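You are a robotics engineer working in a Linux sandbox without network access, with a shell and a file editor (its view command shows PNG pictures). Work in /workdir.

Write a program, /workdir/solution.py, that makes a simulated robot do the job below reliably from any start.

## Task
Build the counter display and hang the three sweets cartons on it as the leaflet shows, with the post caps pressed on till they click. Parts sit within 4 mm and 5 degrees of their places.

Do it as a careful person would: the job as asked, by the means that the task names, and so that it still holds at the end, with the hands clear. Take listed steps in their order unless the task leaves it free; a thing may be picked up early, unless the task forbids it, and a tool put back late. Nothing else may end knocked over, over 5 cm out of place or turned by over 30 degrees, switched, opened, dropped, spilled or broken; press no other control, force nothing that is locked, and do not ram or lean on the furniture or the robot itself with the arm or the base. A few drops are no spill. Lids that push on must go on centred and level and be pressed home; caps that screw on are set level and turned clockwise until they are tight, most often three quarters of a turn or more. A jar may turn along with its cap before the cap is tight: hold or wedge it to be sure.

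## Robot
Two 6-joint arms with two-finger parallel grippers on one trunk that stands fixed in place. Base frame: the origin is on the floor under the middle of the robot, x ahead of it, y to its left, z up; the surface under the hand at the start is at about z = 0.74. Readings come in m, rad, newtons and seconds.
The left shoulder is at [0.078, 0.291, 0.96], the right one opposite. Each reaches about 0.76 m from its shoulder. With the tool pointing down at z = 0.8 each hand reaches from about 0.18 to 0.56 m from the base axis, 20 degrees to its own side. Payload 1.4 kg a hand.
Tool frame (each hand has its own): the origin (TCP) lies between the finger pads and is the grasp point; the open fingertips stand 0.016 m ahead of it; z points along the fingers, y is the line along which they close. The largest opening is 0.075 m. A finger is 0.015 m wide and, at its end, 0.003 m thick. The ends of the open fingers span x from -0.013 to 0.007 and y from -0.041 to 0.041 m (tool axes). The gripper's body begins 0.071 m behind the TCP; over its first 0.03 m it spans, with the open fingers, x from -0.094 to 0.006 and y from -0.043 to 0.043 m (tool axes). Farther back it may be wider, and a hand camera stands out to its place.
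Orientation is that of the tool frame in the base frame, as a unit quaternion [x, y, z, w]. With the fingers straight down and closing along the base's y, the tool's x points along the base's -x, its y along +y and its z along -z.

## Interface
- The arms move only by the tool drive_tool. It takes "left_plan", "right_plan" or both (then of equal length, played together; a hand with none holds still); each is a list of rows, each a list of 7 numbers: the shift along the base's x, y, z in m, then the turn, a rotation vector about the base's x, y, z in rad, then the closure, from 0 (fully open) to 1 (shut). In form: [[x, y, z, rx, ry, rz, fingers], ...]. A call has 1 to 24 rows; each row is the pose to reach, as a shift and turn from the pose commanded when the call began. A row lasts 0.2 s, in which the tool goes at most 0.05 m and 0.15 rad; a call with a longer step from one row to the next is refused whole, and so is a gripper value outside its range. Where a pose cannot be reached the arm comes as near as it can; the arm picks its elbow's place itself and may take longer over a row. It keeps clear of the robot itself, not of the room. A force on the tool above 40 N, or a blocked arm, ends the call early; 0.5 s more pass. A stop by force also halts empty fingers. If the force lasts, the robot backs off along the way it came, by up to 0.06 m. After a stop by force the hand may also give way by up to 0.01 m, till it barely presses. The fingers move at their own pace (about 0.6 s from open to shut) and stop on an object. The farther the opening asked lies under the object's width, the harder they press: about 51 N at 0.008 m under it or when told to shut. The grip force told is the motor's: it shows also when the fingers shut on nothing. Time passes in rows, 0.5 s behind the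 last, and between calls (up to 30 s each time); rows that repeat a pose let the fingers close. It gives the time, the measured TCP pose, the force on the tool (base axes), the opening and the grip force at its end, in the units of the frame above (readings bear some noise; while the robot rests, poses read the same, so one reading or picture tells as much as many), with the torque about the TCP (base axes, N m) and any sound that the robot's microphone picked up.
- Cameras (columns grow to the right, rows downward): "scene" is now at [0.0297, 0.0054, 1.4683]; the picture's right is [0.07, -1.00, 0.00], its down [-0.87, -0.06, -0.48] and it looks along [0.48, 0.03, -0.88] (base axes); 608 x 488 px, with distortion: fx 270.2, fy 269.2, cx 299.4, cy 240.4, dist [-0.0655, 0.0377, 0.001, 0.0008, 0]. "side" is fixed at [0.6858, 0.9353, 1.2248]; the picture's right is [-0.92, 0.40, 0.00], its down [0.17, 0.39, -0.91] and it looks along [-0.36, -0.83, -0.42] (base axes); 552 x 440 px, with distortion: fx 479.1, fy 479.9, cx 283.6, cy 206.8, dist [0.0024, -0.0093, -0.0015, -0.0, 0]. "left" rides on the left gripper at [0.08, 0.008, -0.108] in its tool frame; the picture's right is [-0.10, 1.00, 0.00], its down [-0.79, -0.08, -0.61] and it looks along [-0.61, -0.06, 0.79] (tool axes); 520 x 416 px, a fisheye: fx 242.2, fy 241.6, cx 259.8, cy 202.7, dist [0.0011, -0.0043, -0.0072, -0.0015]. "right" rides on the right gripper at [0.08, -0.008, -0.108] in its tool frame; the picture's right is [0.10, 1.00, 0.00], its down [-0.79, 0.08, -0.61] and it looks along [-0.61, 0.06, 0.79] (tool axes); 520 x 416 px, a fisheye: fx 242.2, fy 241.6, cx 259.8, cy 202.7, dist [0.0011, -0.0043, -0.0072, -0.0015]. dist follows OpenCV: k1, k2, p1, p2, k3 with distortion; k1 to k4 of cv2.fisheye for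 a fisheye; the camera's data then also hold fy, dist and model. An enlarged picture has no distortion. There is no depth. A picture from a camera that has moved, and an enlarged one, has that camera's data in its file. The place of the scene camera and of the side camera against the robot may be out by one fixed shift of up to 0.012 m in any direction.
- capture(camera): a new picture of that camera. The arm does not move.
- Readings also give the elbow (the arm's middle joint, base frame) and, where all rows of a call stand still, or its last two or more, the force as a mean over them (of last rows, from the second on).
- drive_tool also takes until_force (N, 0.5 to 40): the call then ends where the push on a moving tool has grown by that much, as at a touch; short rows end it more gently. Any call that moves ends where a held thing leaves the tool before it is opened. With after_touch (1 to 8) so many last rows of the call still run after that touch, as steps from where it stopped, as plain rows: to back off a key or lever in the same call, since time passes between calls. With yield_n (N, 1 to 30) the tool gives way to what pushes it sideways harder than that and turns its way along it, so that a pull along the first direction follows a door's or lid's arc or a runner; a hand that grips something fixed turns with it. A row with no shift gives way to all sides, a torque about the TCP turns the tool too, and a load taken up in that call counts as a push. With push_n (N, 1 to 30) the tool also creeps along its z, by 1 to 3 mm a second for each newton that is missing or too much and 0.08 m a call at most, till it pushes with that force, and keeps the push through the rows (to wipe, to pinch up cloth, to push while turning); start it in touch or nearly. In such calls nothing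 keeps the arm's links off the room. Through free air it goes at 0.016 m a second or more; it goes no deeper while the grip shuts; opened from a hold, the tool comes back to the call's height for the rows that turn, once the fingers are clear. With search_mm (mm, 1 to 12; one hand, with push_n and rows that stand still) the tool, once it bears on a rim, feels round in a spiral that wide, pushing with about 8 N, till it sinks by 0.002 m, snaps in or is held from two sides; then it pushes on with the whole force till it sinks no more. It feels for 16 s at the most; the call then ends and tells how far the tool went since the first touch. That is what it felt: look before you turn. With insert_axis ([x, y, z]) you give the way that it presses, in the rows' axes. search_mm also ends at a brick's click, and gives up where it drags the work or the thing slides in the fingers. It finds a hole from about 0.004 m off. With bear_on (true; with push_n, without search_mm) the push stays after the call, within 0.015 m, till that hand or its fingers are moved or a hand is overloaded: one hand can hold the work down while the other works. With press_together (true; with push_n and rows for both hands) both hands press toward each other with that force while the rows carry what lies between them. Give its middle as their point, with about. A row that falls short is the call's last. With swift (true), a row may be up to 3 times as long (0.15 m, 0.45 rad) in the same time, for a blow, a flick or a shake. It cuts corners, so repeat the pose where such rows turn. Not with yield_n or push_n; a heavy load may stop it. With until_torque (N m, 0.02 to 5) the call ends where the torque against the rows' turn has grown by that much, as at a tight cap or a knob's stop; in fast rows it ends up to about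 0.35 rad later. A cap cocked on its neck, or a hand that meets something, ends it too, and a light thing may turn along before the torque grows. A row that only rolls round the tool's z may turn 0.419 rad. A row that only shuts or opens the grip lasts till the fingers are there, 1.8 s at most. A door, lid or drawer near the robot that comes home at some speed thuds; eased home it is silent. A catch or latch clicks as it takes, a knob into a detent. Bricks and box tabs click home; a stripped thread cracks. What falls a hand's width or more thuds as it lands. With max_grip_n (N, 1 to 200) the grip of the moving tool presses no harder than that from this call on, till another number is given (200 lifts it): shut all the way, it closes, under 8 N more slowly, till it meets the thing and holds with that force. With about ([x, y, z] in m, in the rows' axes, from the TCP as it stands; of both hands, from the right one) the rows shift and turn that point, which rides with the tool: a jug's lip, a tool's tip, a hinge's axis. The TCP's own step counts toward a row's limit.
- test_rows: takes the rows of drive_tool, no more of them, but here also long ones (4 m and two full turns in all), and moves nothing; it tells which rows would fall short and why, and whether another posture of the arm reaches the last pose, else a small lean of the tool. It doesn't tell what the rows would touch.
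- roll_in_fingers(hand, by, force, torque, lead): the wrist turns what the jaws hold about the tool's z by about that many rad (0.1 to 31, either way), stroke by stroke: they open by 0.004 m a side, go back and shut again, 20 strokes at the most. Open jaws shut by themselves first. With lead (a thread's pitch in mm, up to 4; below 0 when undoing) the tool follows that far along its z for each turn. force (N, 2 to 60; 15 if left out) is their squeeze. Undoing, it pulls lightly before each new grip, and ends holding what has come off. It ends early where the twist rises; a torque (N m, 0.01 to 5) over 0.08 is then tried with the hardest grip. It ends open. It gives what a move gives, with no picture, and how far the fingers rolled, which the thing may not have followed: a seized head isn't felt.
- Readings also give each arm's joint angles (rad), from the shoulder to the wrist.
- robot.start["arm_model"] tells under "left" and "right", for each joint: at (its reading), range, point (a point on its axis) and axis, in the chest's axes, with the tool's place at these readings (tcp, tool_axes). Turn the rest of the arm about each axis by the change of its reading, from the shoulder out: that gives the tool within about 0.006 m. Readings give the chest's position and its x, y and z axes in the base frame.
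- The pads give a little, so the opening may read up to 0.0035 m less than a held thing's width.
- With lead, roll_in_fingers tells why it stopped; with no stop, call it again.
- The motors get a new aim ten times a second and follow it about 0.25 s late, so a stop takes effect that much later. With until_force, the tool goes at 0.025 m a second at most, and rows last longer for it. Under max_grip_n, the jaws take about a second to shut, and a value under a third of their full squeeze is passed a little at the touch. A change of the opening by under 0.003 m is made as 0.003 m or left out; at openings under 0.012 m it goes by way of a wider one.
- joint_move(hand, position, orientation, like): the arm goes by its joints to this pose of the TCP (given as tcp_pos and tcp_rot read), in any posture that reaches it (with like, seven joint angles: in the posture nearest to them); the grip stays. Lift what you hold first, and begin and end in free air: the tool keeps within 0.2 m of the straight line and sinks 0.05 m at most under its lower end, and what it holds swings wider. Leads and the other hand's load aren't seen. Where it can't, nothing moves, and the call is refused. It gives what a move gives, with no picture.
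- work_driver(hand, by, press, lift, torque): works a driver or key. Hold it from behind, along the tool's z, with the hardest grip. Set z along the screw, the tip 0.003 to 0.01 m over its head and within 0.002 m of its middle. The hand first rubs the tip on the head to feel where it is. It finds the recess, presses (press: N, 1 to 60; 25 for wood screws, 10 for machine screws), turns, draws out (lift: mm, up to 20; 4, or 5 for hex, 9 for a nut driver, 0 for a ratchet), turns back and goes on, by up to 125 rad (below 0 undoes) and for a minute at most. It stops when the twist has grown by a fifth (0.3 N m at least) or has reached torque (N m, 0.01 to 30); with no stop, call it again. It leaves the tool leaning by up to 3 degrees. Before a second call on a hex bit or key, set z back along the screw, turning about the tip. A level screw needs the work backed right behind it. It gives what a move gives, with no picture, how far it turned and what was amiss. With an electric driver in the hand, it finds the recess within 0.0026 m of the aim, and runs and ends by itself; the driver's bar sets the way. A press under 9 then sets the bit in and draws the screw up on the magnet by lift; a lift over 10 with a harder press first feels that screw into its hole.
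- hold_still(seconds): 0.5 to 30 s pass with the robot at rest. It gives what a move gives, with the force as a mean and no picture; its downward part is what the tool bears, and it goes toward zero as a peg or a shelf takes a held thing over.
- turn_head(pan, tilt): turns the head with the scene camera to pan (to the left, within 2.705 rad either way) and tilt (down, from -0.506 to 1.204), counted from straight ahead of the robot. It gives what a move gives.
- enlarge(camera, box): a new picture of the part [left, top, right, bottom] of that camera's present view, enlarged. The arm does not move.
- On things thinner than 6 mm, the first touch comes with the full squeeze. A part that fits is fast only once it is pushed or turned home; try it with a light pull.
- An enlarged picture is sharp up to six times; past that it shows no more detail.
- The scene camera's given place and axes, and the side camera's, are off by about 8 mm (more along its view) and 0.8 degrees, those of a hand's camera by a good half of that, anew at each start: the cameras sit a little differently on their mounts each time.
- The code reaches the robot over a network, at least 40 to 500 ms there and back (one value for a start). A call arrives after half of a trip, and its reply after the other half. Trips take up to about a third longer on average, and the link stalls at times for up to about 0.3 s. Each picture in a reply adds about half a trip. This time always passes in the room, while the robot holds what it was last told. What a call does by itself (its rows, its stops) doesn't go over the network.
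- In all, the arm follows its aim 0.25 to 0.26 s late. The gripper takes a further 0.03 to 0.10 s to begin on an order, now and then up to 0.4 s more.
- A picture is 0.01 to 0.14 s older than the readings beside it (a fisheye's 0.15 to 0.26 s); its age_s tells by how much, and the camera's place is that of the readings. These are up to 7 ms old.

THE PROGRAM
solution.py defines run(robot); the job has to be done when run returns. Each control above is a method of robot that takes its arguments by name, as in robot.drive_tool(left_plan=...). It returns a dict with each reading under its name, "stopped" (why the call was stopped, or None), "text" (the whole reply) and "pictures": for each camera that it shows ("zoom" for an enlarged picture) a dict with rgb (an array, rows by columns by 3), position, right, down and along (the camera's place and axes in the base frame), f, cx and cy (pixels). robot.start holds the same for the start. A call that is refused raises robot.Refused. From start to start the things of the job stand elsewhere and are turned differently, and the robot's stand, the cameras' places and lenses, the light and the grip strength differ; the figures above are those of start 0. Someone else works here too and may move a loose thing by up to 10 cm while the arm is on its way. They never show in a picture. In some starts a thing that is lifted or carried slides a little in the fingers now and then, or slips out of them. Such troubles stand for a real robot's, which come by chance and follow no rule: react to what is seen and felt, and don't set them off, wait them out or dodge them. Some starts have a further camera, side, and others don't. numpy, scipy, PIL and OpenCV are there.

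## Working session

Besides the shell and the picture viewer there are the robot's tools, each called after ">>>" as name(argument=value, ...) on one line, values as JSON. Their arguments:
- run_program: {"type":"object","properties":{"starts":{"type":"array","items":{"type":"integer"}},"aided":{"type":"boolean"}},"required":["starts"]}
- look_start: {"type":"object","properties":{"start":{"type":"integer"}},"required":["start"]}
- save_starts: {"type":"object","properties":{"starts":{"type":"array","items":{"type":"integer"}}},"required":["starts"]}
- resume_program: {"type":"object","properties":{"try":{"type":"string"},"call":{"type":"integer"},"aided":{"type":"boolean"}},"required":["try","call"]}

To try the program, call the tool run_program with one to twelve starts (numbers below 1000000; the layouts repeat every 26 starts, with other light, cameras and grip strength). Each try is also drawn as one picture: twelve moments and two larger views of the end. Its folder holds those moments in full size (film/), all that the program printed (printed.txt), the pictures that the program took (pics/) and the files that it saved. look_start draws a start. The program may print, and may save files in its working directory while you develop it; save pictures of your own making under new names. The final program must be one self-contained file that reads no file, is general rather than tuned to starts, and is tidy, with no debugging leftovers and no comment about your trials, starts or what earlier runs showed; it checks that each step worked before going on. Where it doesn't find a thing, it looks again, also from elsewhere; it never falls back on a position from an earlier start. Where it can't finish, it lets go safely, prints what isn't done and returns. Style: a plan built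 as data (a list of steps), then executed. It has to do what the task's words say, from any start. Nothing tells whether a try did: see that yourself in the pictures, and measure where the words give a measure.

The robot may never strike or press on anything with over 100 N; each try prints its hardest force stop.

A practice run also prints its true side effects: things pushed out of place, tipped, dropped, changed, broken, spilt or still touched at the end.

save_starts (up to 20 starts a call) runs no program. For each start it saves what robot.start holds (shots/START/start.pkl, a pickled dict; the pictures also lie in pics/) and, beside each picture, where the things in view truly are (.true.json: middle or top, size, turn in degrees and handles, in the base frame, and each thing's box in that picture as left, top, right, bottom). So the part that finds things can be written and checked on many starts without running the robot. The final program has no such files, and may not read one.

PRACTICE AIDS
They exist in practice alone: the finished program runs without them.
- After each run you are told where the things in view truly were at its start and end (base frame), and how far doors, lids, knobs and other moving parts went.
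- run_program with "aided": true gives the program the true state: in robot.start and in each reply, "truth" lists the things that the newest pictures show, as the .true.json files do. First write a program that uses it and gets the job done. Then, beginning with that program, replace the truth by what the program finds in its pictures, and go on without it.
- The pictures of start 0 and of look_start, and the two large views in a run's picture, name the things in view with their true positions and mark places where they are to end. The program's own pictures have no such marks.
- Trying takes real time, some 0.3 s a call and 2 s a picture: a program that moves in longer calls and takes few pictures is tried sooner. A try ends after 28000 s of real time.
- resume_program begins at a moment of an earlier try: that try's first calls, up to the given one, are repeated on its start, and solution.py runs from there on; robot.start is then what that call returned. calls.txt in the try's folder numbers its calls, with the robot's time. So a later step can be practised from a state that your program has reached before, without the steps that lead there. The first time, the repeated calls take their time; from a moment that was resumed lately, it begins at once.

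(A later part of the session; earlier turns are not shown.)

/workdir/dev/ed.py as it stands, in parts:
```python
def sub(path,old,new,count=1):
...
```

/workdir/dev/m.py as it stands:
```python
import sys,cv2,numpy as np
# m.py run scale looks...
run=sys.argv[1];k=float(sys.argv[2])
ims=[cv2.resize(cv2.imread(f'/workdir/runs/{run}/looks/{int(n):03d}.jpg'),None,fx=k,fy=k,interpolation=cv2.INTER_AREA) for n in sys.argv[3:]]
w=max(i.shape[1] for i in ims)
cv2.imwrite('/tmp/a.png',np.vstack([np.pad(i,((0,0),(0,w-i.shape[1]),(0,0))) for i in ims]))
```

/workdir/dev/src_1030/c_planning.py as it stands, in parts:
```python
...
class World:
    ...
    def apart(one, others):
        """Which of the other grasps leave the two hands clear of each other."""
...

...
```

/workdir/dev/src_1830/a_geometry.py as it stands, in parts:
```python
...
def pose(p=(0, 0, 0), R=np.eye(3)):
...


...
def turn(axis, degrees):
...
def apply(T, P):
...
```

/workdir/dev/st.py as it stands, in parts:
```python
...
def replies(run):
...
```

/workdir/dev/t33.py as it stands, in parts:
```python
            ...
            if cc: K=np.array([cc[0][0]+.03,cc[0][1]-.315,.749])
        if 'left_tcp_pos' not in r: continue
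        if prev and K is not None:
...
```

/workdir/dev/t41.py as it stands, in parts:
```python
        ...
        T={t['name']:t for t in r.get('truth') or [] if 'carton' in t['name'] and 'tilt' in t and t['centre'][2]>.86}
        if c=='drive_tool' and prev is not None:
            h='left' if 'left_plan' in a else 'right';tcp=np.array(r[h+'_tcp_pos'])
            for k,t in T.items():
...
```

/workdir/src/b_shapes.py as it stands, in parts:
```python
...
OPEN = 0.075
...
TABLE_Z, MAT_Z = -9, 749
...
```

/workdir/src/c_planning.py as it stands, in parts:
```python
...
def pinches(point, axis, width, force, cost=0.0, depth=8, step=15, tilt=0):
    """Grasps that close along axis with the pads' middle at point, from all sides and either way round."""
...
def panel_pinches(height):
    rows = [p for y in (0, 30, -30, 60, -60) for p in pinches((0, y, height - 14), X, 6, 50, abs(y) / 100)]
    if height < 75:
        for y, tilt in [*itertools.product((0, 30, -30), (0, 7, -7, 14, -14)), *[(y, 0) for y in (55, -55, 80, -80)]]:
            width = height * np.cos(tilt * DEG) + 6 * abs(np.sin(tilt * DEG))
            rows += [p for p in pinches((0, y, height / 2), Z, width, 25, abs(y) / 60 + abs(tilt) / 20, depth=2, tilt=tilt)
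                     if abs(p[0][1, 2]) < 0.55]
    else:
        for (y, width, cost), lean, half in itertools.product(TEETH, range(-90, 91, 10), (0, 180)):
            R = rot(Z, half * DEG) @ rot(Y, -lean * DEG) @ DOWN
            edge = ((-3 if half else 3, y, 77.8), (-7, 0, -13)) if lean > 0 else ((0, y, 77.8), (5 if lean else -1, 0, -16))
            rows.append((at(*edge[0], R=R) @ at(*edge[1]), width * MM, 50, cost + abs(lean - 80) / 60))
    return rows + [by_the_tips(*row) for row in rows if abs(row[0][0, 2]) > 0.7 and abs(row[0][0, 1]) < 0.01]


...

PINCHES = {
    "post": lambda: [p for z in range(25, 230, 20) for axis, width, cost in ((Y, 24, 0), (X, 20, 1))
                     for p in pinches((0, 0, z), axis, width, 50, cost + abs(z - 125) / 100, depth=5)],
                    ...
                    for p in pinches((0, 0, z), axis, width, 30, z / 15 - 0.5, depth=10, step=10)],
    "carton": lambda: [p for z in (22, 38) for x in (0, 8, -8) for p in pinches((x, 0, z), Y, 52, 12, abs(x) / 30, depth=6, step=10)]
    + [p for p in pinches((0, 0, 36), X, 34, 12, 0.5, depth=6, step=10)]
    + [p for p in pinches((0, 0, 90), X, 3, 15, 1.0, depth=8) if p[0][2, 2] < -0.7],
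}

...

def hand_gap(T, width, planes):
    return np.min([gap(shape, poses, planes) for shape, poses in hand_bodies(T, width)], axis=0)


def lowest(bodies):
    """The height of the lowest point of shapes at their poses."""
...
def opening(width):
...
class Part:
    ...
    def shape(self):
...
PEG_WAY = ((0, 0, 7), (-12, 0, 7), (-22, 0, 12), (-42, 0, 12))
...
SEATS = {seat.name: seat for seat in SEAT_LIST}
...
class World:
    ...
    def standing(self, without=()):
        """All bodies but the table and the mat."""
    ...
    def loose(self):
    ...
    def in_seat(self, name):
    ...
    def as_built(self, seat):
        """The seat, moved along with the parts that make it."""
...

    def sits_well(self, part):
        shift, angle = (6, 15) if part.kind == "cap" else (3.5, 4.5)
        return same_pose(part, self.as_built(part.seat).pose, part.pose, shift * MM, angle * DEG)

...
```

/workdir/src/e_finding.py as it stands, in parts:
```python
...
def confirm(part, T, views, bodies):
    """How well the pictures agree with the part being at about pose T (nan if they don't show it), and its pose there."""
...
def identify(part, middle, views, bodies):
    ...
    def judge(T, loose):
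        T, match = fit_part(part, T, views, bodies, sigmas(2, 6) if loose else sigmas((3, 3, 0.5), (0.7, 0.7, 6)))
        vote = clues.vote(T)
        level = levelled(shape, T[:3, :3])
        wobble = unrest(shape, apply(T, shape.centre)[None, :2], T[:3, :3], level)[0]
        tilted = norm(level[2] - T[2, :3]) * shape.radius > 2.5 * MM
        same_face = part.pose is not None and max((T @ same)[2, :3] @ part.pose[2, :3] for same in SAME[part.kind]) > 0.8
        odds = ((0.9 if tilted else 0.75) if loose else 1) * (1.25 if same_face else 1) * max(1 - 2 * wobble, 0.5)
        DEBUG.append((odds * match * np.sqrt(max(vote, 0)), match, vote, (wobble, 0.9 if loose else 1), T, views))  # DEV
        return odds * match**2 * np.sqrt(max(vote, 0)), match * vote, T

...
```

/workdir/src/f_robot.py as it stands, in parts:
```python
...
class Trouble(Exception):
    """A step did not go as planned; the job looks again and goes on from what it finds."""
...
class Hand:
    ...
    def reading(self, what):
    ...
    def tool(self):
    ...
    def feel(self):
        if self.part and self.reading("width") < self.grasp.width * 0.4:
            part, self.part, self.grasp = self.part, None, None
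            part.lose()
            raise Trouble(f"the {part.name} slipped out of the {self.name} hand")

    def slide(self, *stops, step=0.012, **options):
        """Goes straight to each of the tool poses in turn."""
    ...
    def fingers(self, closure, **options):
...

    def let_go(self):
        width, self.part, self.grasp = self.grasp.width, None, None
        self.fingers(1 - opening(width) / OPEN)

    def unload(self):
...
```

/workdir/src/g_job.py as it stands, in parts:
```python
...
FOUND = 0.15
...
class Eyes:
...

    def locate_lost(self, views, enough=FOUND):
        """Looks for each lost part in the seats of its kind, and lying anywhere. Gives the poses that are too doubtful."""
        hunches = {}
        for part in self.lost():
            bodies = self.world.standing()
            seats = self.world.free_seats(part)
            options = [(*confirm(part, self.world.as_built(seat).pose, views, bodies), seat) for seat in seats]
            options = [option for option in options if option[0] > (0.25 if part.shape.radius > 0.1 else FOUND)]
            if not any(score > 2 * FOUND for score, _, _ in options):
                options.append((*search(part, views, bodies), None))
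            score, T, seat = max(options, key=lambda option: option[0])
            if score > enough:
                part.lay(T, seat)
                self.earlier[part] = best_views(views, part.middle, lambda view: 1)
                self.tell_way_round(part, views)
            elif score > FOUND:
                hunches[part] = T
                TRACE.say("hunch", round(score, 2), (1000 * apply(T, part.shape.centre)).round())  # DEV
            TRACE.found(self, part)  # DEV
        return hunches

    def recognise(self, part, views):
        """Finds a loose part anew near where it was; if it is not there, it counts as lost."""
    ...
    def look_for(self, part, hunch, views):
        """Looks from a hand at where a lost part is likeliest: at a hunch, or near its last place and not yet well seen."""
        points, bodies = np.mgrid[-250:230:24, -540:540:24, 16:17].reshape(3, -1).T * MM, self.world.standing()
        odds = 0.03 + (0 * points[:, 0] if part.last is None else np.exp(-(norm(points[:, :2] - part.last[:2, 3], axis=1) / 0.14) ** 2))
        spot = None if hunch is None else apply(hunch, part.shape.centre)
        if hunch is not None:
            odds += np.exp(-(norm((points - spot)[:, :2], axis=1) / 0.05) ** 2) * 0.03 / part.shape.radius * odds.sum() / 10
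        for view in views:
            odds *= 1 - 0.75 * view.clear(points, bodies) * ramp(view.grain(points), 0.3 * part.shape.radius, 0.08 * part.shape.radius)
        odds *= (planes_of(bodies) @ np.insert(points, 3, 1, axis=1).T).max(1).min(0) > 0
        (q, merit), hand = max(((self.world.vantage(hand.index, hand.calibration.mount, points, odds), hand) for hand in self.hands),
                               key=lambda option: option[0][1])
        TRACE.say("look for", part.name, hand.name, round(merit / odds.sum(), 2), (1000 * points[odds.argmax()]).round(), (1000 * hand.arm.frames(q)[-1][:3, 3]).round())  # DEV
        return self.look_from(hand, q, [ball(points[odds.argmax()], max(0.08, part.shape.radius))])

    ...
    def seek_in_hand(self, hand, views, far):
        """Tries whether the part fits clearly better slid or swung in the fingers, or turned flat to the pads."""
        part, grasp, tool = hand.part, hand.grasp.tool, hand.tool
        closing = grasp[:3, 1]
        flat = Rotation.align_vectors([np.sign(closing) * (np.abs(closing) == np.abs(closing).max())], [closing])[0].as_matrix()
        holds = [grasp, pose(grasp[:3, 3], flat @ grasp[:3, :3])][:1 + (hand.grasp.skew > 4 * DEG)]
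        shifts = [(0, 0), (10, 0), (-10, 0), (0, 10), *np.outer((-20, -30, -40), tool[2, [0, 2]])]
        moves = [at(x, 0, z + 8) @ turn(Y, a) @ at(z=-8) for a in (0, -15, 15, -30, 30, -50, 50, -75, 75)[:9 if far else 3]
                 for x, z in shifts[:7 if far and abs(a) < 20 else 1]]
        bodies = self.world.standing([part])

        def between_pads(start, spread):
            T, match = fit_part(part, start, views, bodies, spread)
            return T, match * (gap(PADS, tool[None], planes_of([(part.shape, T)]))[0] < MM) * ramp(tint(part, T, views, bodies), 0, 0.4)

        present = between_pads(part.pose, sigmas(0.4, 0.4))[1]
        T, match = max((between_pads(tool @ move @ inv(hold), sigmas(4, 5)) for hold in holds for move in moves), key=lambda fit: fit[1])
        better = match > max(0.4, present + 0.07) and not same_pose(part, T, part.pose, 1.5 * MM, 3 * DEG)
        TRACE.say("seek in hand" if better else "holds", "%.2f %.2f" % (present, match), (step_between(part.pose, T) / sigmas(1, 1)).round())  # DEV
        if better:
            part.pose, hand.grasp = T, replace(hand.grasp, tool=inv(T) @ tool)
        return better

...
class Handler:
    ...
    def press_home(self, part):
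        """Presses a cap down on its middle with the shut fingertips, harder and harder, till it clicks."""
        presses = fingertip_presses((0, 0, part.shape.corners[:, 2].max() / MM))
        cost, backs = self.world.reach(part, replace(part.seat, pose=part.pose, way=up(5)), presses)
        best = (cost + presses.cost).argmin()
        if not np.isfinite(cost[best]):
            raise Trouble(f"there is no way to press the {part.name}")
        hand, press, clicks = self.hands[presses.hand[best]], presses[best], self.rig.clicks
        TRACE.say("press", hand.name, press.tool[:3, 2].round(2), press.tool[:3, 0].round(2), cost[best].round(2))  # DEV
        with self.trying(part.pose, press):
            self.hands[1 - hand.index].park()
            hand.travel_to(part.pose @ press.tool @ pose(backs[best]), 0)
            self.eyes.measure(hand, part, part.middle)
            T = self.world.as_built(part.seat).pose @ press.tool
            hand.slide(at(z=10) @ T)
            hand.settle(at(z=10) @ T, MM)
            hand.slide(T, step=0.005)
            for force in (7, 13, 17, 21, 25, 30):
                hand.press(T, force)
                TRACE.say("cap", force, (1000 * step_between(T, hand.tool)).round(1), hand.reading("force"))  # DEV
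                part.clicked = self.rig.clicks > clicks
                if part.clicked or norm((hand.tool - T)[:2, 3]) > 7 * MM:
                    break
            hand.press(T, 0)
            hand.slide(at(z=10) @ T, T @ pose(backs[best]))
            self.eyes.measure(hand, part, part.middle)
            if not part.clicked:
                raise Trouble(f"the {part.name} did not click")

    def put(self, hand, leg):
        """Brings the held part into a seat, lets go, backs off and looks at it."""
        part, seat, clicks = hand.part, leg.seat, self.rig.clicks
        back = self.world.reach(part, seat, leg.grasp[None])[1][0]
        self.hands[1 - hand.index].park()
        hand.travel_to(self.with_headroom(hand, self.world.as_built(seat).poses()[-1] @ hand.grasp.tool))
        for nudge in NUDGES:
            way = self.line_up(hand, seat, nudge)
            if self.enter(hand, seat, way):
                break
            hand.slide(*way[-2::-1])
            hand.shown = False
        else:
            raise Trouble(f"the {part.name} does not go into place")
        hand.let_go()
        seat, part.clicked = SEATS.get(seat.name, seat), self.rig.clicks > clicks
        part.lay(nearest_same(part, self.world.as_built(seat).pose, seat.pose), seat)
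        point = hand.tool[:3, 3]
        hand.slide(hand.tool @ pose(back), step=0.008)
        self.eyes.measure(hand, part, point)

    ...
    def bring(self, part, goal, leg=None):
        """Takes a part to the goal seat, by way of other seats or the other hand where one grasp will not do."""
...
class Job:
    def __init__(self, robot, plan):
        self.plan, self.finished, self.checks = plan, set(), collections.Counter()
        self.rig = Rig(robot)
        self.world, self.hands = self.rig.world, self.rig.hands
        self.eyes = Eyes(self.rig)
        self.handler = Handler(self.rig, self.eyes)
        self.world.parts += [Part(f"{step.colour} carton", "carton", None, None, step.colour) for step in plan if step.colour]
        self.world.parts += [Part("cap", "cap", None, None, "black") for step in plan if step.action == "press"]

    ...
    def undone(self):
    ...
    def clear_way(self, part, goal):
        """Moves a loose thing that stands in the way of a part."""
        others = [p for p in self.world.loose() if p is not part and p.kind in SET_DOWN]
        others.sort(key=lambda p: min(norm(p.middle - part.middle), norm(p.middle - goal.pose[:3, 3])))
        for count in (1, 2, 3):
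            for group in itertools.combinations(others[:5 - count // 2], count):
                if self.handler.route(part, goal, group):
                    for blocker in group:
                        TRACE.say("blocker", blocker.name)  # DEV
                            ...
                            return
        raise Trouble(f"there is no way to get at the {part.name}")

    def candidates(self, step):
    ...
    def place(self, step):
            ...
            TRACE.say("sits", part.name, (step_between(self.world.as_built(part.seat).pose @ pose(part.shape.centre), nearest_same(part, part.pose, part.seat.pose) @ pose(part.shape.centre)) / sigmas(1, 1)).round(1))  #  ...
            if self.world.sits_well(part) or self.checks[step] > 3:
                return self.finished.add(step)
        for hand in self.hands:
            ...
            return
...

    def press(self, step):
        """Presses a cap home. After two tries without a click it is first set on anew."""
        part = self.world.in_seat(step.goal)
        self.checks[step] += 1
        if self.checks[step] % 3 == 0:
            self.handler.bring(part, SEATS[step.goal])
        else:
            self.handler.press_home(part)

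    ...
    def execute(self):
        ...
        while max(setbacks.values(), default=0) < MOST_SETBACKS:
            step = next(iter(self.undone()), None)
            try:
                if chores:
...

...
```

```bash
cd /workdir; for s in 313 315 316 319 322; do echo "== $s"; grep -v "miss\|MEM" runs/032_start$s/trace.txt | grep -B3 "TROUBLE" | cut -c1-210 | head -24; done
```

```text
== 313
[296 412/822]    drive right 6 {'until_force': 10} F [0.0, -2.0, 5.7] w 0.0053 54.4 
[298 415/829] entered 20.7 short 0
[304 417/840] look064 r m0.35/835 cam[-1.7 -1.7 -0.1 -0.0 -0.1 -0.1] | sign q0.43 d[-0.6 3.1 5.5 4.8 -1.2 0.2] ERR[2.8, -0.2, 0.4] yaw-0 tilt 5/15 | post q0.38 d[-0.9 -0.4 1.2 0.1 -0.2 -0.1] ERR[-0.4, -0.2, 1.1
[304 417/841] TROUBLE the sign has turned too far in the fingers 
== 315
[118 199/358] look032 r m0.65/245 cam[-1.1 1.2 -2.2 0.1 -0.0 -0.4] | plain q0.51 d[0.0 0.6 0.5 -0.0 0.0 0.1] ERR[-0.6, 0.5, 1.2] yaw1 tilt 72/72
[119 204/363]    drive right 7 {'until_force': 12} F [0.5, -1.9, 1.5] w 0.0748 0.3 
[120 209/372]    drive right 1 {'max_grip_n': 25.0} F [-1.2, -2.1, 1.3] w 0.0 21.5 
[122 212/377] TROUBLE the right hand did not get hold of the plain pegboard 
--
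[137 232/425] look035 r m0.65/204 cam[-0.3 0.4 0.3 0.1 -0.1 -0.2] | plain q0.63 d[-0.2 0.3 0.2 -0.0 -0.0 0.2] ERR[0.7, -0.0, 0.5] yaw-0 tilt 88/88
[138 236/431]    drive right 7 {'until_force': 12} F [-1.3, -3.8, -0.8] w 0.075 0.0 
[139 241/438]    drive right 1 {'max_grip_n': 25.0} F [-1.7, -2.0, 0.7] w 0.0 37.1 
[141 244/443] TROUBLE the right hand did not get hold of the plain pegboard 
--
[339 558/1028] look069 l m0.72/586 cam[-0.4 0.5 0.1 -0.0 0.1 -0.1] | sign q0.70 d[-1.1 1.8 -0.0 0.1 -0.3 -0.2] ERR[0.0, -0.0, -0.3] yaw-0 tilt 1/0
[339 558/1029] leg sign 6.5 left at [1.0, 61.0, 43.0] z [-0.0, -0.26, -0.97] w6 -> air [-106.0, -81.0, 284.0]
[340 564/1038]    drive left 16 {} F [-1.9, 0.1, 0.4] w 0.0 42.2 stopped in row 15 (left hand): the held thing left the tool; the commanded pose is now the measured one
[341 566/1039] TROUBLE the sign slipped out of the left hand 
== 316
[371 548/1087] leg cap 4.3 right at [0.0, -7.0, 18.0] z [0.0, 0.64, -0.77] w25 -> top 1 [25.0, -120.0, 252.0]
[376 562/1102] look070 r m0.60/63 cam[1.0 -0.5 0.1 -0.2 -0.1 0.2]
[376 562/1102] found cap None  v1.00 m0.02(t0) v-542.36 m0.02(t0) v-539.37 m0.00(t0)
[376 562/1102] TROUBLE the cap is not where it was 
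== 319
[101 158/297] look030 l m0.61/630 cam[-0.1 -0.1 0.6 0.1 0.0 0.1] | plain q0.60 d[-0.9 1.4 1.1 0.2 -0.1 0.2] ERR[0.2, -0.4, 0.3] yaw0 tilt 0/0
[101 158/297] leg plain pegboard 7.4 left at [0.0, 59.0, 64.0] z [0.0, 0.26, -0.97] w6 -> air [-112.0, -88.0, 216.0]
[106 166/315] look031 l m0.64/433 cam[0.5 0.0 1.8 0.1 0.1 0.1] | plain q0.71 d[0.2 -0.7 -1.0 0.3 0.0 -0.1] ERR[0.7, 0.6, -1.3] yaw0 tilt 34/34
[106 166/316] TROUBLE no free way for the right arm 
--
[383 628/1163] holds 0.61 0.60 [-1.  0.  1. -1.  1. -0.]
[383 628/1163] way round 2.00 0.00 3.30 
[384 635/1170]    drive right 24 {} F [1.0, 1.2, 1.0] w 0.0 26.7 stopped in row 12 (right hand): the held thing left the tool; the commanded pose is now the measured one heard: thud
[385 637/1172] TROUBLE the cap slipped out of the right hand 
--
[490 840/1501] way round 0.00 -1.00 2.30 
[490 840/1502] leg cap 6.3 right at [-19.0, 1.0, 26.0] z [0.38, -0.03, -0.93] w29 -> table [13.0, -419.0, 0.0]
[491 851/1508]    drive right 22 {} F [1.8, -1.2, 0.3] w 0.0128 0.0 stopped in row 18 (right hand): the held thing left the tool; the commanded pose is now the measured one heard: thud
[492 852/1509] TROUBLE the cap slipped out of the right hand 
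--
[532 926/1613]    drive right 7 {'until_force': 12} F [0.5, -0.3, 0.6] w 0.0437 0.0 
[536 930/1622]    drive right 1 {'max_grip_n': 30.0} F [1.1, -1.3, 0.8] w 0.0279 30.2 
[538 937/1631]    drive right 22 {} F [2.3, -0.6, -0.3] w 0.0054 0.1 stopped in row 19 (right hand): the held thing left the tool; the commanded pose is now the measured one heard: thud
[539 938/1632] TROUBLE the cap slipped out of the right hand 
== 322
[253 376/716]    drive right 6 {'until_force': 12} F [-0.3, -1.5, 0.9] w 0.0166 0.2 
[256 380/720]    drive right 1 {'max_grip_n': 50.0} F [0.5, -1.2, -0.6] w 0.0029 55.9 
[258 388/731]    drive right 24 {} F [-1.9, 0.8, 0.8] w 0.0 38.1 stopped in row 24 (right hand): the held thing left the tool; the commanded pose is now the measured one heard: thud
[259 389/734] TROUBLE the hook slipped out of the right hand 
--
[311 462/858] look066 l m0.70/467 cam[-0.5 -0.5 -0.1 0.0 -0.0 -0.1] | sign q0.67 d[0.6 1.7 -0.6 -0.4 -0.4 0.0] ERR[0.6, 0.7, -0.1] yaw0 tilt 0/0
[311 462/858] leg sign 3.2 left at [0.0, -35.0, 42.0] z [0.0, 0.71, -0.71] w6 -> grooves sign [25.0, 0.0, 200.0]
[312 465/861]    drive left 24 {} F [-0.6, -0.2, -0.6] w 0.0 12.0 stopped in row 6 (left hand): the held thing left the tool; the commanded pose is now the measured one
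[313 466/862] TROUBLE the sign slipped out of the left hand 
```

```bash
cd /workdir; grep -v "miss\|MEM" runs/032_start315/trace.txt | sed -n '/STATE 2 /,/STATE 3 /p' | cut -c1-200 | head -42; cd dev; python3 - <<'E' | cut -c1-250 | head -50
from st import *
for n,c,a,r,p in replies('032_start315'):
    if (118<=n<=122 or 137<=n<=141) and c=='drive_tool':
        t=[t for t in r.get('truth') or [] if 'plain' in t['name']]
        h='left' if 'left_plan' in a else 'right'
        print(n,c,h[0],len(a.get(h+'_plan',[])),r.get('time_s'),r.get(h+'_tcp_pos'),r.get('left_tcp_pos'),r.get(h+'_width'),r.get('heard'),t and (t[0]['centre'],t[0]['yaw'],t[0]['tilt']))
E
python3 m.py 032_start315 0.6 32 35 | head -3
```

```text
[95 160/283] STATE 2 call 95
[96 160/286] behind cap 6.7 6.7 5.3
[96 160/287] leg plain pegboard 7.1 left at [0.0, 63.0, 63.0] z [0.0, -0.26, -0.97] w6 -> air [-74.0, -149.0, 319.0]
[101 172/304] look029 l m0.60/494 cam[-0.8 0.2 -0.7 0.0 -0.2 0.0] | plain q0.66 d[0.0 -0.3 -0.1 0.1 0.0 -0.0] ERR[0.0, -0.3, -0.1] yaw-0 tilt 0/0
[102 177/307]    drive left 7 {'until_force': 12} F [-1.2, 1.7, 0.7] w 0.0187 0.1 
[106 182/313]    drive left 1 {'max_grip_n': 50.0} F [0.0, -0.5, 0.2] w 0.0054 54.7 
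[110 184/324] look030 l m0.63/663 cam[-0.4 -1.3 0.1 -0.2 -0.1 -0.0] | plain q0.62 d[-1.4 1.6 1.1 -0.2 -0.6 -0.2] ERR[0.5, -0.3, 0.2] yaw-0 tilt 1/0
[110 184/325] leg plain pegboard 6.0 left at [1.0, 62.0, 63.0] z [-0.01, -0.26, -0.97] w6 -> air [-74.0, -149.0, 319.0]
[114 192/342] look031 l m0.64/438 cam[-2.1 -1.7 0.3 -0.0 -0.2 0.1] | plain q0.67 d[-0.4 1.3 0.6 0.1 0.6 0.0] ERR[-0.4, 0.1, 0.6] yaw0 tilt 72/72
[118 199/358] look032 r m0.65/245 cam[-1.1 1.2 -2.2 0.1 -0.0 -0.4] | plain q0.51 d[0.0 0.6 0.5 -0.0 0.0 0.1] ERR[-0.6, 0.5, 1.2] yaw1 tilt 72/72
[119 204/363]    drive right 7 {'until_force': 12} F [0.5, -1.9, 1.5] w 0.0748 0.3 
[120 209/372]    drive right 1 {'max_grip_n': 25.0} F [-1.2, -2.1, 1.3] w 0.0 21.5 
[122 212/377] TROUBLE the right hand did not get hold of the plain pegboard 
[124 217/388] kit 0.52 0.52 [ 1.1  0.2 -0.  -0.  -0.   0. ]
[127 217/395] look033 l m0.68/447 cam[1.0 0.9 0.5 -0.0 -0.0 0.1] | plain q0.71 d[0.0 -1.8 -1.4 0.0 0.1 -0.1] ERR[0.6, -0.1, -1.1] yaw-0 tilt 71/71
[128 217/398] leg plain pegboard 6.1 left at [1.0, 63.0, 64.0] z [0.0, -0.26, -0.97] w6 -> air [-54.0, -16.0, 254.0]
[132 223/408] look034 l m0.66/395 cam[-0.7 0.0 0.0 -0.0 -0.0 -0.1] | plain q0.63 d[0.0 0.6 0.8 -0.1 -0.0 0.1] ERR[-0.2, -0.3, 0.2] yaw-0 tilt 88/88
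[137 232/425] look035 r m0.65/204 cam[-0.3 0.4 0.3 0.1 -0.1 -0.2] | plain q0.63 d[-0.2 0.3 0.2 -0.0 -0.0 0.2] ERR[0.7, -0.0, 0.5] yaw-0 tilt 88/88
[138 236/431]    drive right 7 {'until_force': 12} F [-1.3, -3.8, -0.8] w 0.075 0.0 
[139 241/438]    drive right 1 {'max_grip_n': 25.0} F [-1.7, -2.0, 0.7] w 0.0 37.1 
[141 244/443] TROUBLE the right hand did not get hold of the plain pegboard 
[144 251/456] kit 0.53 0.53 [ 0.4 -0.1 -0.   0.   0.   0.2]
[147 251/463] look036 l m0.65/402 cam[0.0 -0.1 0.1 -0.0 0.1 0.0] | plain q0.66 d[0.0 0.0 -1.1 0.6 -0.0 0.0] ERR[0.8, -0.6, 0.2] yaw-1 tilt 88/88
[148 251/466] leg plain pegboard 6.0 left at [1.0, 62.0, 64.0] z [0.0, -0.26, -0.96] w6 -> air [-89.0, -254.0, 194.0]
[152 258/477] look037 l m0.66/422 cam[0.1 0.9 0.9 -0.1 -0.1 0.3] | plain q0.73 d[-0.0 0.2 -0.0 0.2 0.0 0.0] ERR[0.2, -0.9, -1.0] yaw-0 tilt 61/61
[156 264/490] look038 r m0.61/320 cam[-1.1 -0.2 -0.1 0.0 -0.1 0.0] | plain q0.66 d[0.5 0.9 0.6 -0.1 -0.0 0.1] ERR[0.4, 0.5, 0.1] yaw-0 tilt 61/61
[157 269/495]    drive right 7 {'until_force': 12} F [0.0, 0.1, -0.3] w 0.0748 0.1 
[158 270/497]    drive right 1 {'max_grip_n': 25.0} F [1.5, -1.2, -0.1] w 0.0698 22.5 
[164 279/518] look039 r m0.63/384 cam[-1.3 -0.6 -0.1 0.0 -0.0 -0.0] | plain q0.63 d[1.3 -0.4 2.1 -0.4 -0.0 -0.1] ERR[-0.1, -0.5, -0.6] yaw-0 tilt 61/61
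[164 279/518] leg plain pegboard 1.2 right at [1.0, 1.0, 33.0] z [-0.97, 0.26, 0.0] w70 -> grooves plain [25.0, 0.0, 45.0]
[169 286/537] look040 r m0.67/214 cam[-0.3 0.3 0.1 -0.1 0.3 0.0] | plain q0.74 d[-0.1 -0.2 0.2 -0.0 0.0 0.1] ERR[0.2, 0.3, -0.4] yaw-0 tilt 1/1 | post q0.54 d[-0.2 0.0 -0.0 0.0 -0.1 -0.0] ERR[0.1, 0.2
[177 292/555] look041 r m0.62/339 cam[-1.0 0.5 0.0 -0.1 0.1 -0.1] | plain q0.74 d[0.0 -0.1 0.0 0.0 -0.1 -0.0] ERR[0.2, -0.4, -0.6] yaw-0 tilt 0/0 | post q0.36 d[-0.1 -0.1 -0.3 0.0 -0.1 -0.2] ERR[0.0, 
[179 298/561] probe 10.1
[180 307/584]    drive right 18 {'until_force': 10} F [1.8, 0.6, 1.2] w 0.0698 22.3 
[181 309/588] entered -0.1 short 2
[186 312/598] look042 r m0.68/267 cam[-1.4 0.4 0.6 -0.2 0.3 -0.1] | plain q0.68 d[-0.1 0.1 -0.3 -0.1 -0.4 -0.2] ERR[1.1, 1.1, -0.6] yaw-0 tilt 0/0
[186 312/599] sits plain pegboard [-0.1  0.1 -0.3 -0.1 -0.4 -0.2]
[186 312/599] STATE 3 call 186
119 drive_tool r 7 203.9 [0.4077, -0.0529, 1.0789] [0.4074, -0.0145, 1.1466] 0.0748 None ([0.412, -0.043, 1.068], -134.0, 71)
120 drive_tool r 1 208.6 [0.4041, -0.0502, 1.0807] [0.4093, -0.0128, 1.1459] 0.0 None ([0.416, -0.04, 1.067], -133.0, 72)
121 drive_tool r 1 210.0 [0.4109, -0.0536, 1.0779] [0.4047, -0.0132, 1.1421] 0.0748 None ([0.408, -0.04, 1.063], -137.0, 70)
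122 drive_tool r 5 211.9 [0.3986, -0.0924, 1.0927] [0.4053, -0.0196, 1.1487] 0.075 None ([0.408, -0.05, 1.071], -134.0, 71)
138 drive_tool r 7 236.4 [0.4248, 0.0678, 1.0113] [0.3971, 0.0902, 1.087] 0.075 None ([0.43, 0.079, 1.005], -104.0, 88)
139 drive_tool r 1 241.1 [0.4187, 0.0698, 1.0104] [0.3981, 0.0928, 1.0868] 0.0 None ([0.434, 0.083, 1.006], -97.0, 90)
140 drive_tool r 1 242.5 [0.4281, 0.0664, 1.0099] [0.3956, 0.0919, 1.0823] 0.0745 None ([0.428, 0.082, 1.0], -107.0, 88)
141 drive_tool r 5 244.4 [0.4166, 0.0249, 1.0099] [0.3939, 0.0838, 1.0847] 0.0748 None ([0.426, 0.069, 1.003], -107.0, 88)
```

View /tmp/a.png

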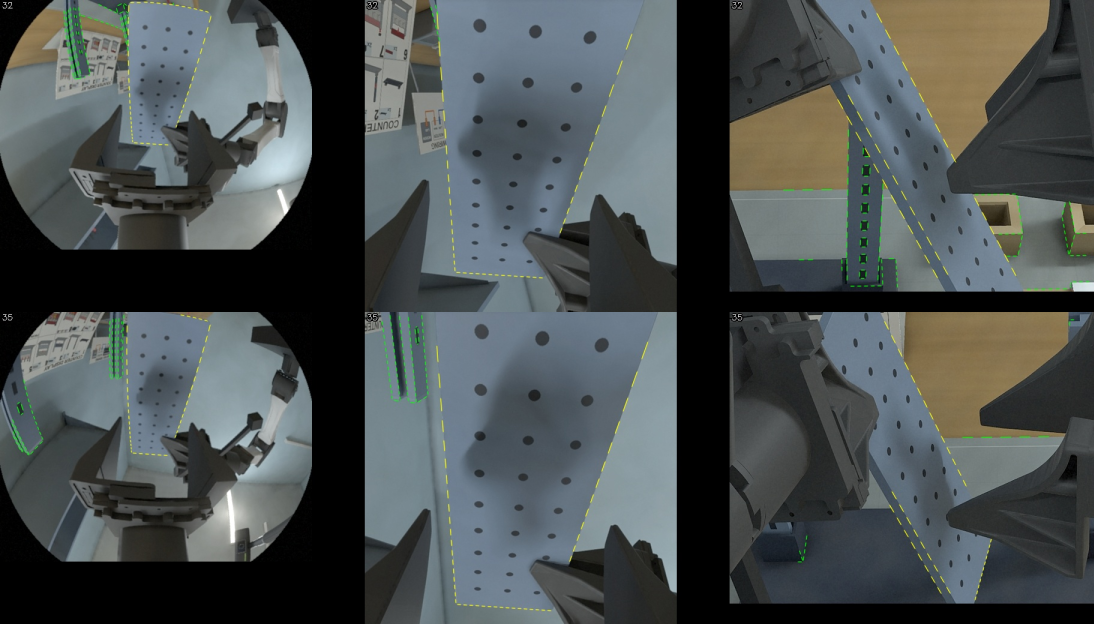

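```bash
cd /workdir; grep -H "TROUBLE" runs/0{20,21,22,24,26,28,32}_*/trace.txt 2>/dev/null | sed -E 's/runs\/([0-9]+)_start([0-9]+).*TROUBLE /\2 /; s/(left|right) //; s/(red|yellow|pink) //' | sort -u | cut -d' ' -f2- | sort | uniq -c | sort -rn | head -40; ls -d runs/0{20,21,22,24,26,28,32}_* | wc -l; grep -l "did not get hold" runs/0[23]*/trace.txt
```

```text
      7 the cap is not where it was 
      4 the hook slipped out of the hand 
      4 the cap slipped out of the hand 
      3 the sign slipped out of the hand 
      3 the hook is not where it was 
      3 the carton slipped out of the hand 
      3 the arm did not get through: None 
      3 no cap is to be found 
      2 there is no way to get at the plain pegboard 
      2 the sign has turned too far in the fingers 
      2 the plain pegboard slipped out of the hand 
      2 the notched pegboard is not where it was 
      2 the hand did not get hold of the plain pegboard 
      2 the hand did not get hold of the cap 
      2 the carton is not where it was 
      2 no post is to be found 
      2 no free way for the arm 
      1 there is nowhere to put the post down 
      1 there is no way to get at the sign 
      1 there is no way to get at the carton 
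      1 there is no way to get at the cap 
      1 the post slipped out of the hand 
      1 the post is not where it was 
      1 the post is not to be made out in the hand 
      1 the post has turned too far in the fingers 
      1 the plain pegboard is not to be made out in the hand 
      1 the notched pegboard slipped out of the hand 
      1 the hook is not to be made out in the hand 
      1 the hand did not get hold of the notched pegboard 
      1 the hand did not get hold of the hook 
      1 the carton is not to be made out in the hand 
      1 the carton is no longer in its place 
      1 the carton does not get any nearer 
      1 the cap has turned too far in the fingers 
      1 the cap did not click 
      1 the arm did not get through: stopped in row 6 (right hand): the force on the tool passed its limit at 40 N (the readings are from after the stop); the commanded pose is now the measuone 
      1 the arm did not get through: stopped in row 4 (left hand): the force on the tool passed its limit at 40 N (the readings are from after the stop); the commanded pose is now the measuone 
      1 no way to bring the plain pegboard there 
      1 no notched is to be found 
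56
runs/022_start1000/trace.txt
runs/024_start208/trace.txt
runs/025_start275/trace.txt
runs/028_start303/trace.txt
runs/032_start315/trace.txt
```

```bash
cd /workdir; rm -rf dev/src_2030; cp -r src dev/src_2030; sed -n 1,85p src/a_geometry.py | cut -c1-170
```

```text
"""Builds the counter display of the leaflet and hangs the three sweets cartons on it.

All planning is done in the kit frame: origin under the middle of the stand's foot, on the mat,
x away from the robot, z up. Parts are measured in mm and kept in m.
"""
import collections
import contextlib
import copy
import functools
import itertools
from dataclasses import dataclass, replace

import cv2
import numpy as np
from numpy.lib.stride_tricks import sliding_window_view
from scipy.linalg import block_diag
from scipy.spatial import ConvexHull
from scipy.spatial.transform import Rotation

# ---------------------------------------------------------------- geometry

X, Y, Z = np.eye(3)
MM = 0.001
DEG = np.pi / 180
HANDS = ("left", "right")
norm = np.linalg.norm


def unit(v):
    return np.asarray(v, float) / norm(v, axis=-1, keepdims=True)


def ramp(value, none, full):
    return np.clip((value - none) / (full - none), 0, 1)


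def rot(axis, angle):
    """Turn about a unit axis; an array of angles gives an array of matrices."""
    K = np.array([[0, -axis[2], axis[1]], [axis[2], 0, -axis[0]], [-axis[1], axis[0], 0]], float)
    a = np.asarray(angle, float)[..., None, None]
    return np.eye(3) + np.sin(a) * K + (1 - np.cos(a)) * (K @ K)


def pose(p=(0, 0, 0), R=np.eye(3)):
    p = np.asarray(p, float)
    T = np.zeros(np.broadcast_shapes(p.shape[:-1], R.shape[:-2]) + (4, 4))
    T[..., :3, :3], T[..., :3, 3], T[..., 3, 3] = R, p, 1
    return T


def at(x=0, y=0, z=0, R=np.eye(3)):
    return pose(np.array([x, y, z]) * MM, R)


def turn(axis, degrees):
    return pose(R=rot(axis, np.asarray(degrees) * DEG))


def inv(T):
    R = np.swapaxes(T[..., :3, :3], -1, -2)
    return pose(-(R @ T[..., :3, 3:])[..., 0], R)


def apply(T, P):
    P = np.asarray(P, float)
    shift = T[..., :3, 3] if P.ndim == 1 else T[..., None, :3, 3]
    return P @ np.swapaxes(T[..., :3, :3], -1, -2) + shift


def twist(d):
    return pose(d[..., :3], Rotation.from_rotvec(d[..., 3:]).as_matrix())


def untwist(T):
    return np.concatenate([T[..., :3, 3], Rotation.from_matrix(T[..., :3, :3]).as_rotvec()], -1)


def step_between(A, B):
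    """Shift and turn from pose A to pose B, in the outer frame's axes."""
    return untwist(pose(B[..., :3, 3] - A[..., :3, 3], B[..., :3, :3] @ np.swapaxes(A[..., :3, :3], -1, -2)))


def sigmas(shift_mm, turn_deg):
    return np.r_[np.ones(3) * shift_mm * MM, np.ones(3) * turn_deg * DEG]
```

```bash
cd /workdir; PYTHONPATH=dev python3 - <<'E'
from ed import sub
G='src/g_job.py';C='src/c_planning.py';F='src/f_robot.py';E='src/e_finding.py'
# caps
sub(G,'''                part.clicked = self.rig.clicks > clicks
                if part.clicked or norm((hand.tool - T)[:2, 3]) > 7 * MM:
                    break
            hand.press(T, 0)
            hand.slide(at(z=10) @ T, T @ pose(backs[best]))
''','''                if self.rig.clicks > clicks or norm((hand.tool - T)[:2, 3]) > 7 * MM:
                    break
            hand.press(T, 0)
            hand.slide(at(z=10) @ T, T @ pose(backs[best]))
            part.clicked = self.rig.clicks > clicks
''')
sub(G,'''        """Presses a cap home. After two tries without a click it is first set on anew."""
        part = self.world.in_seat(step.goal)
        self.checks[step] += 1
        if self.checks[step] % 3 == 0:
            self.handler.bring(part, SEATS[step.goal])
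        else:
''','''        """Presses a cap home. If it will not click, it is set on anew where it sits askew, and in the end left as it is."""
        part = self.world.in_seat(step.goal)
        self.checks[step] += 1
        if self.checks[step] % 3 == 0 and not self.world.sits_well(part):
            self.handler.bring(part, SEATS[step.goal])
        elif self.checks[step] > 5:
            self.given_up.add(step)
        else:
''')
sub(G,'''        self.plan, self.finished, self.checks = plan, set(), collections.Counter()
''','''        self.plan, self.finished, self.given_up, self.checks = plan, set(), set(), collections.Counter()
''')
sub(G,'''            step = next(iter(self.undone()), None)
''','''            step = next((step for step in self.undone() if step not in self.given_up), None)
''')
sub(G,'''            if self.world.sits_well(part) or self.checks[step] > 3:
''','''            if self.world.sits_well(part, roughly=part.kind == "cap") or self.checks[step] > 3:
''')
sub(C,'''    def sits_well(self, part):
        shift, angle = (6, 15) if part.kind == "cap" else (3.5, 4.5)
''','''    def sits_well(self, part, roughly=False):
        shift, angle = (6, 15) if roughly else (3.5, 4.5)
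''')
# cartons: narrow release, shallow grasps
sub(F,'''    def let_go(self):
        width, self.part, self.grasp = self.grasp.width, None, None
        self.fingers(1 - opening(width) / OPEN)
''','''    def let_go(self, barely=False):
        width, self.part, self.grasp = self.grasp.width, None, None
        self.fingers(1 - (width + 5 * MM if barely else opening(width)) / OPEN)
''')
sub(G,'''        hand.let_go()
        seat, part.clicked''','''        hand.let_go(barely=seat.way == PEG_WAY)
        seat, part.clicked''')
sub(C,'''    "carton": lambda: [p for z in (22, 38) for x in (0, 8, -8) for p in pinches((x, 0, z), Y, 52, 12, abs(x) / 30, depth=6, step=10)]
    + [p for p in pinches((0, 0, 36), X, 34, 12, 0.5, depth=6, step=10)]
    + [p for p in pinches((0, 0, 90), X, 3, 15, 1.0, depth=8) if p[0][2, 2] < -0.7],
''','''    "carton": carton_pinches,
''')
sub(C,'''PINCHES = {
''','''def carton_pinches():
    """By the sides, best not so steeply that the fingers' thick ends come between the tabs of hanging cartons."""
    by_sides = [(T, width, force, cost + 1.2 * (T[2, 2] < -0.55)) for z in (22, 38) for x in (0, 8, -8)
                for T, width, force, cost in pinches((x, 0, z), Y, 52, 12, abs(x) / 30, depth=6, step=10)]
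    by_tab = [p for p in pinches((0, 0, 90), X, 3, 15, 2, depth=8) if p[0][2, 2] < -0.7]
    return by_sides + pinches((0, 0, 36), X, 34, 12, 1.5, depth=6, step=10) + by_tab


PINCHES = {
''')
# deeper across-height grasps
sub(C,"abs(y) / 60 + abs(tilt) / 20, depth=2, tilt=tilt)","abs(y) / 60 + abs(tilt) / 12, depth=2 - abs(tilt) / 3, tilt=tilt)")
# swung cartons
sub(G,'''            options = [(*confirm(part, self.world.as_built(seat).pose, views, bodies), seat) for seat in seats]
''','''            options = [(*confirm(part, T, views, bodies), seat) for seat in seats for T in self.ways_to_sit(part, seat)]
''')
sub(G,'''    def locate_lost(self, views, enough=FOUND):
''','''    def ways_to_sit(self, part, seat):
        """The poses in which a lost part may be in a seat. A carton that hung there may have turned, or slid along the peg."""
        T = self.world.as_built(seat).pose
        hung = part.kind == "carton" and part.last is not None and norm(part.last[:3, 3] - apply(T, part.shape.centre)) < 0.03
        return [T @ at(x) @ turn(Z, a) for x in (0, 9, 18) for a in (0, 17, -17, 34, -34)] if hung else [T]

    def locate_lost(self, views, enough=FOUND):
''')
# review
sub(G,'''        raise Trouble(f"there is no way to get at the {part.name}")
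''','''        if part in self.world.loose():
            self.eyes.recognise(part, self.eyes.look_for(part, part.pose, []))
        raise Trouble(f"there is no way to get at the {part.name}")
''')
sub(G,'''        points, bodies = np.mgrid[-250:230:24, -540:540:24, 16:17].reshape(3, -1).T * MM, self.world.standing()
''','''        points, bodies = np.mgrid[-250:230:24, -540:540:24, 16:17].reshape(3, -1).T * MM, self.world.standing([part])
''')
# finder: no sinking
sub(E,'''        odds = ((0.9 if tilted else 0.75) if loose else 1) * (1.25 if same_face else 1) * max(1 - 2 * wobble, 0.5)
''','''        sunk = TABLE_Z * MM * (not on_mat(apply(T, shape.centre))) - lowest([(shape, T)])
        odds = ((0.9 if tilted else 0.75) if loose else 1) * (1.25 if same_face else 1) * max(1 - 2 * wobble, 0.5)
''') if 0 else None
# slipped
sub(F,'''        if self.part and self.reading("width") < self.grasp.width * 0.4:
''','''        if self.part and self.reading("width") < (1.2 * MM if self.reading("finger_force") > 3 else 0.4 * self.grasp.width):
''')
# tipped holds
sub(G,'''        shifts = [(0, 0), (10, 0), (-10, 0), (0, 10), *np.outer((-20, -30, -40), tool[2, [0, 2]])]
''','''        if hand.reading("width") < hand.grasp.width - 4 * MM:
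            holds += tipped(part.shape, grasp, hand.reading("width") + MM)
        shifts = [(0, 0), (10, 0), (-10, 0), (0, 10), *np.outer((-20, -30, -40), tool[2, [0, 2]])]
''')
sub(G,'''        """Tries whether the part fits clearly better slid or swung in the fingers, or turned flat to the pads."""
''','''        """Tries whether the part fits clearly better slid, swung or tipped in the fingers, or turned flat to the pads."""
''')
sub(C,'''def hand_gap(T, width, planes):
''','''def tipped(shape, tool, width):
    """The tool's poses in the part's frame if the part has tipped between the pads till they are only so far apart."""
    found = []
    for axis, way in itertools.product(np.eye(3), (1, -1)):
        R = rot(axis, way * np.arange(5, 100) * DEG) @ tool[:3, :3]
        misfit = np.abs(np.ptp(R[:, :, 1] @ shape.corners.T, axis=1) - width)
        found += [pose(tool[:3, 3], R[misfit.argmin()])] * int(misfit.min() < 1.5 * MM)
    return found


def hand_gap(T, width, planes):
''')
E
grep -n "sits_well" src/*.py | cut -c1-160; grep -n "def floor" -A10 src/e_finding.py | cut -c1-170; sed -n 1,30p dev/t27.py | cut -c1-220; sed -n 1,25p dev/t35.py | cut -c1-260
```

```text
src/c_planning.py:408:    def sits_well(self, part, roughly=False):
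src/g_job.py:214:                mate.pose = mate.pose if self.world.sits_well(mate) else T
src/g_job.py:650:            if self.world.sits_well(part, roughly=part.kind == "cap") or self.checks[step] > 3:
src/g_job.py:672:        if self.checks[step] % 3 == 0 and not self.world.sits_well(part):
90:    def floor(self, uv, foot=True):
91-        """Where the rays of pixels come just above the mat, or above the foot if that counts as floor."""
92-        high = self.ground(uv, 0.014)
93-        return np.where(foot & on_foot(high, -3 * MM)[:, None], high, self.ground(uv, 0.003))
94-
95-    def covered(self, P, bodies, margin=1.5 * MM):
96-        return hidden(P, self.eye, planes_of(bodies), -margin) | hidden(P, self.eye, planes_of(self.arms), -8 * MM)
97-
98-    @functools.cached_property
99-    def gloom(self):
100-        """Which pixels lie in dark areas that are too broad for a cap, such as the robot's trunk or the ground."""
import os
from capflip import *
import e_finding
def scene(run,lo,hi,looks):
    V=[]
    for k in looks:
        d=load('/workdir/runs/%s/looks/%03d.pkl'%(run,k));w,v=setup(d);V+=v[:1]
    job=state(run,0);arms=[b for a in w.arms for b in a.bodies(PARKED,OPEN)]
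    H=[View(p,job.rig.head,arms,d['mat']['scene']) for c,p in pics(run,lo,hi).values() if c=='zoom']
    return d,w,H,V
def show(part,V,T=None):
    ims=[np.vstack([cv2.resize(v.pic.rgb[...,::-1],(300,240)),cv2.resize(np.dstack([v.mask(part.colour)*255]*3).astype(np.uint8),(300,240))]) for v in V]
    ims+=[0*ims[0]]*(-len(ims)%4);cv2.imwrite('/tmp/a.png',np.vstack([np.hstack(ims[i:i+4]) for i in range(0,len(ims),4)]))
if __name__=='__main__':
    d,w,H,V=scene('024_start224',186,197,[58,60]);part=[p for p in w.parts if p.pose is None][0];print(len(H))
    show(part,H+V);bodies=w.standing()
    for v in H+V: print([(round(s,2),(p*1e3).round().tolist()) for s,p in v.colour_spots(part,bodies)])
    print([(apply(inv(d['K']),t['centre']),t) for t in d['truth'] if t['name']=='grooved post'])
    for views in (H,H+V):
        t=time.time();s,T=search(part,views,bodies);print(s,T is not None and (apply(T,part.shape.centre)*1e3).round(),time.time()-t)
        for x in sorted(e_finding.DEBUG,key=lambda d:-d[0]*d[1])[:6]: print(np.round(x[:3],2),np.round(x[3],2),(apply(x[4],part.shape.centre)*1e3).round(),x[4][2,:3].round(2))
        e_finding.DEBUG.clear()
from t27 import *
def views_of(run,k):
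    d=load('/workdir/runs/%s/looks/%03d.pkl'%(run,k));return d,*setup(d)
job=state('028_start302',3);w=job.world;part=[p for p in w.parts if p.kind=='notched'][0];part.lose();part.last=np.array([.042,.063,.33])
bodies=w.standing()
if __name__=='__main__':
    d,_,V=views_of('029_start302',2)
    T0=at(48,30,9.8)@turn(Z,-6)
    T,m=fit_part(part,T0,V,bodies,sigmas(3,3));print(m,(apply(T,part.shape.centre)*1e3).round(1),T[:3,:3].round(2))
    mid=apply(T,part.shape.centre)
    for v in V: print([(round(float(s),2),(p*1e3).round().tolist()) for s,p in v.colour_spots(part,bodies)])
    P=[v.patch(part,np.array([.042,.063,.01]),bodies) for v in V];print([ColourMap(part.shape,mid,[p]).vote(T) for p in P])
    ims=[np.vstack([cv2.resize(v.pic.rgb[...,::-1],(400,320)),cv2.resize(np.dstack([v.mask(part.colour)*255]*3).astype(np.uint8),(400,320)),
        cv2.resize(np.dstack([(p[1]+1)*127]*2+[outlines(part.shape,p[0]@T[None],p[1].shape)[0]*255]).astype(np.uint8),(400,400),interpolation=0)]) for v,p in zip(V,P)]
    cv2.imwrite('/tmp/a.png',np.hstack(ims))
    e_finding.DEBUG.clear();s,S=identify(part,np.array([.042,.063,.01]),V,bodies);print(s)
    for x in sorted(e_finding.DEBUG,key=lambda d:-d[0]*d[1])[:3]: print('  ',np.round(x[:3],2),np.round(x[3],2),(apply(x[4],part.shape.centre)*1e3).round(),x[4][2,:3].round(2))
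```

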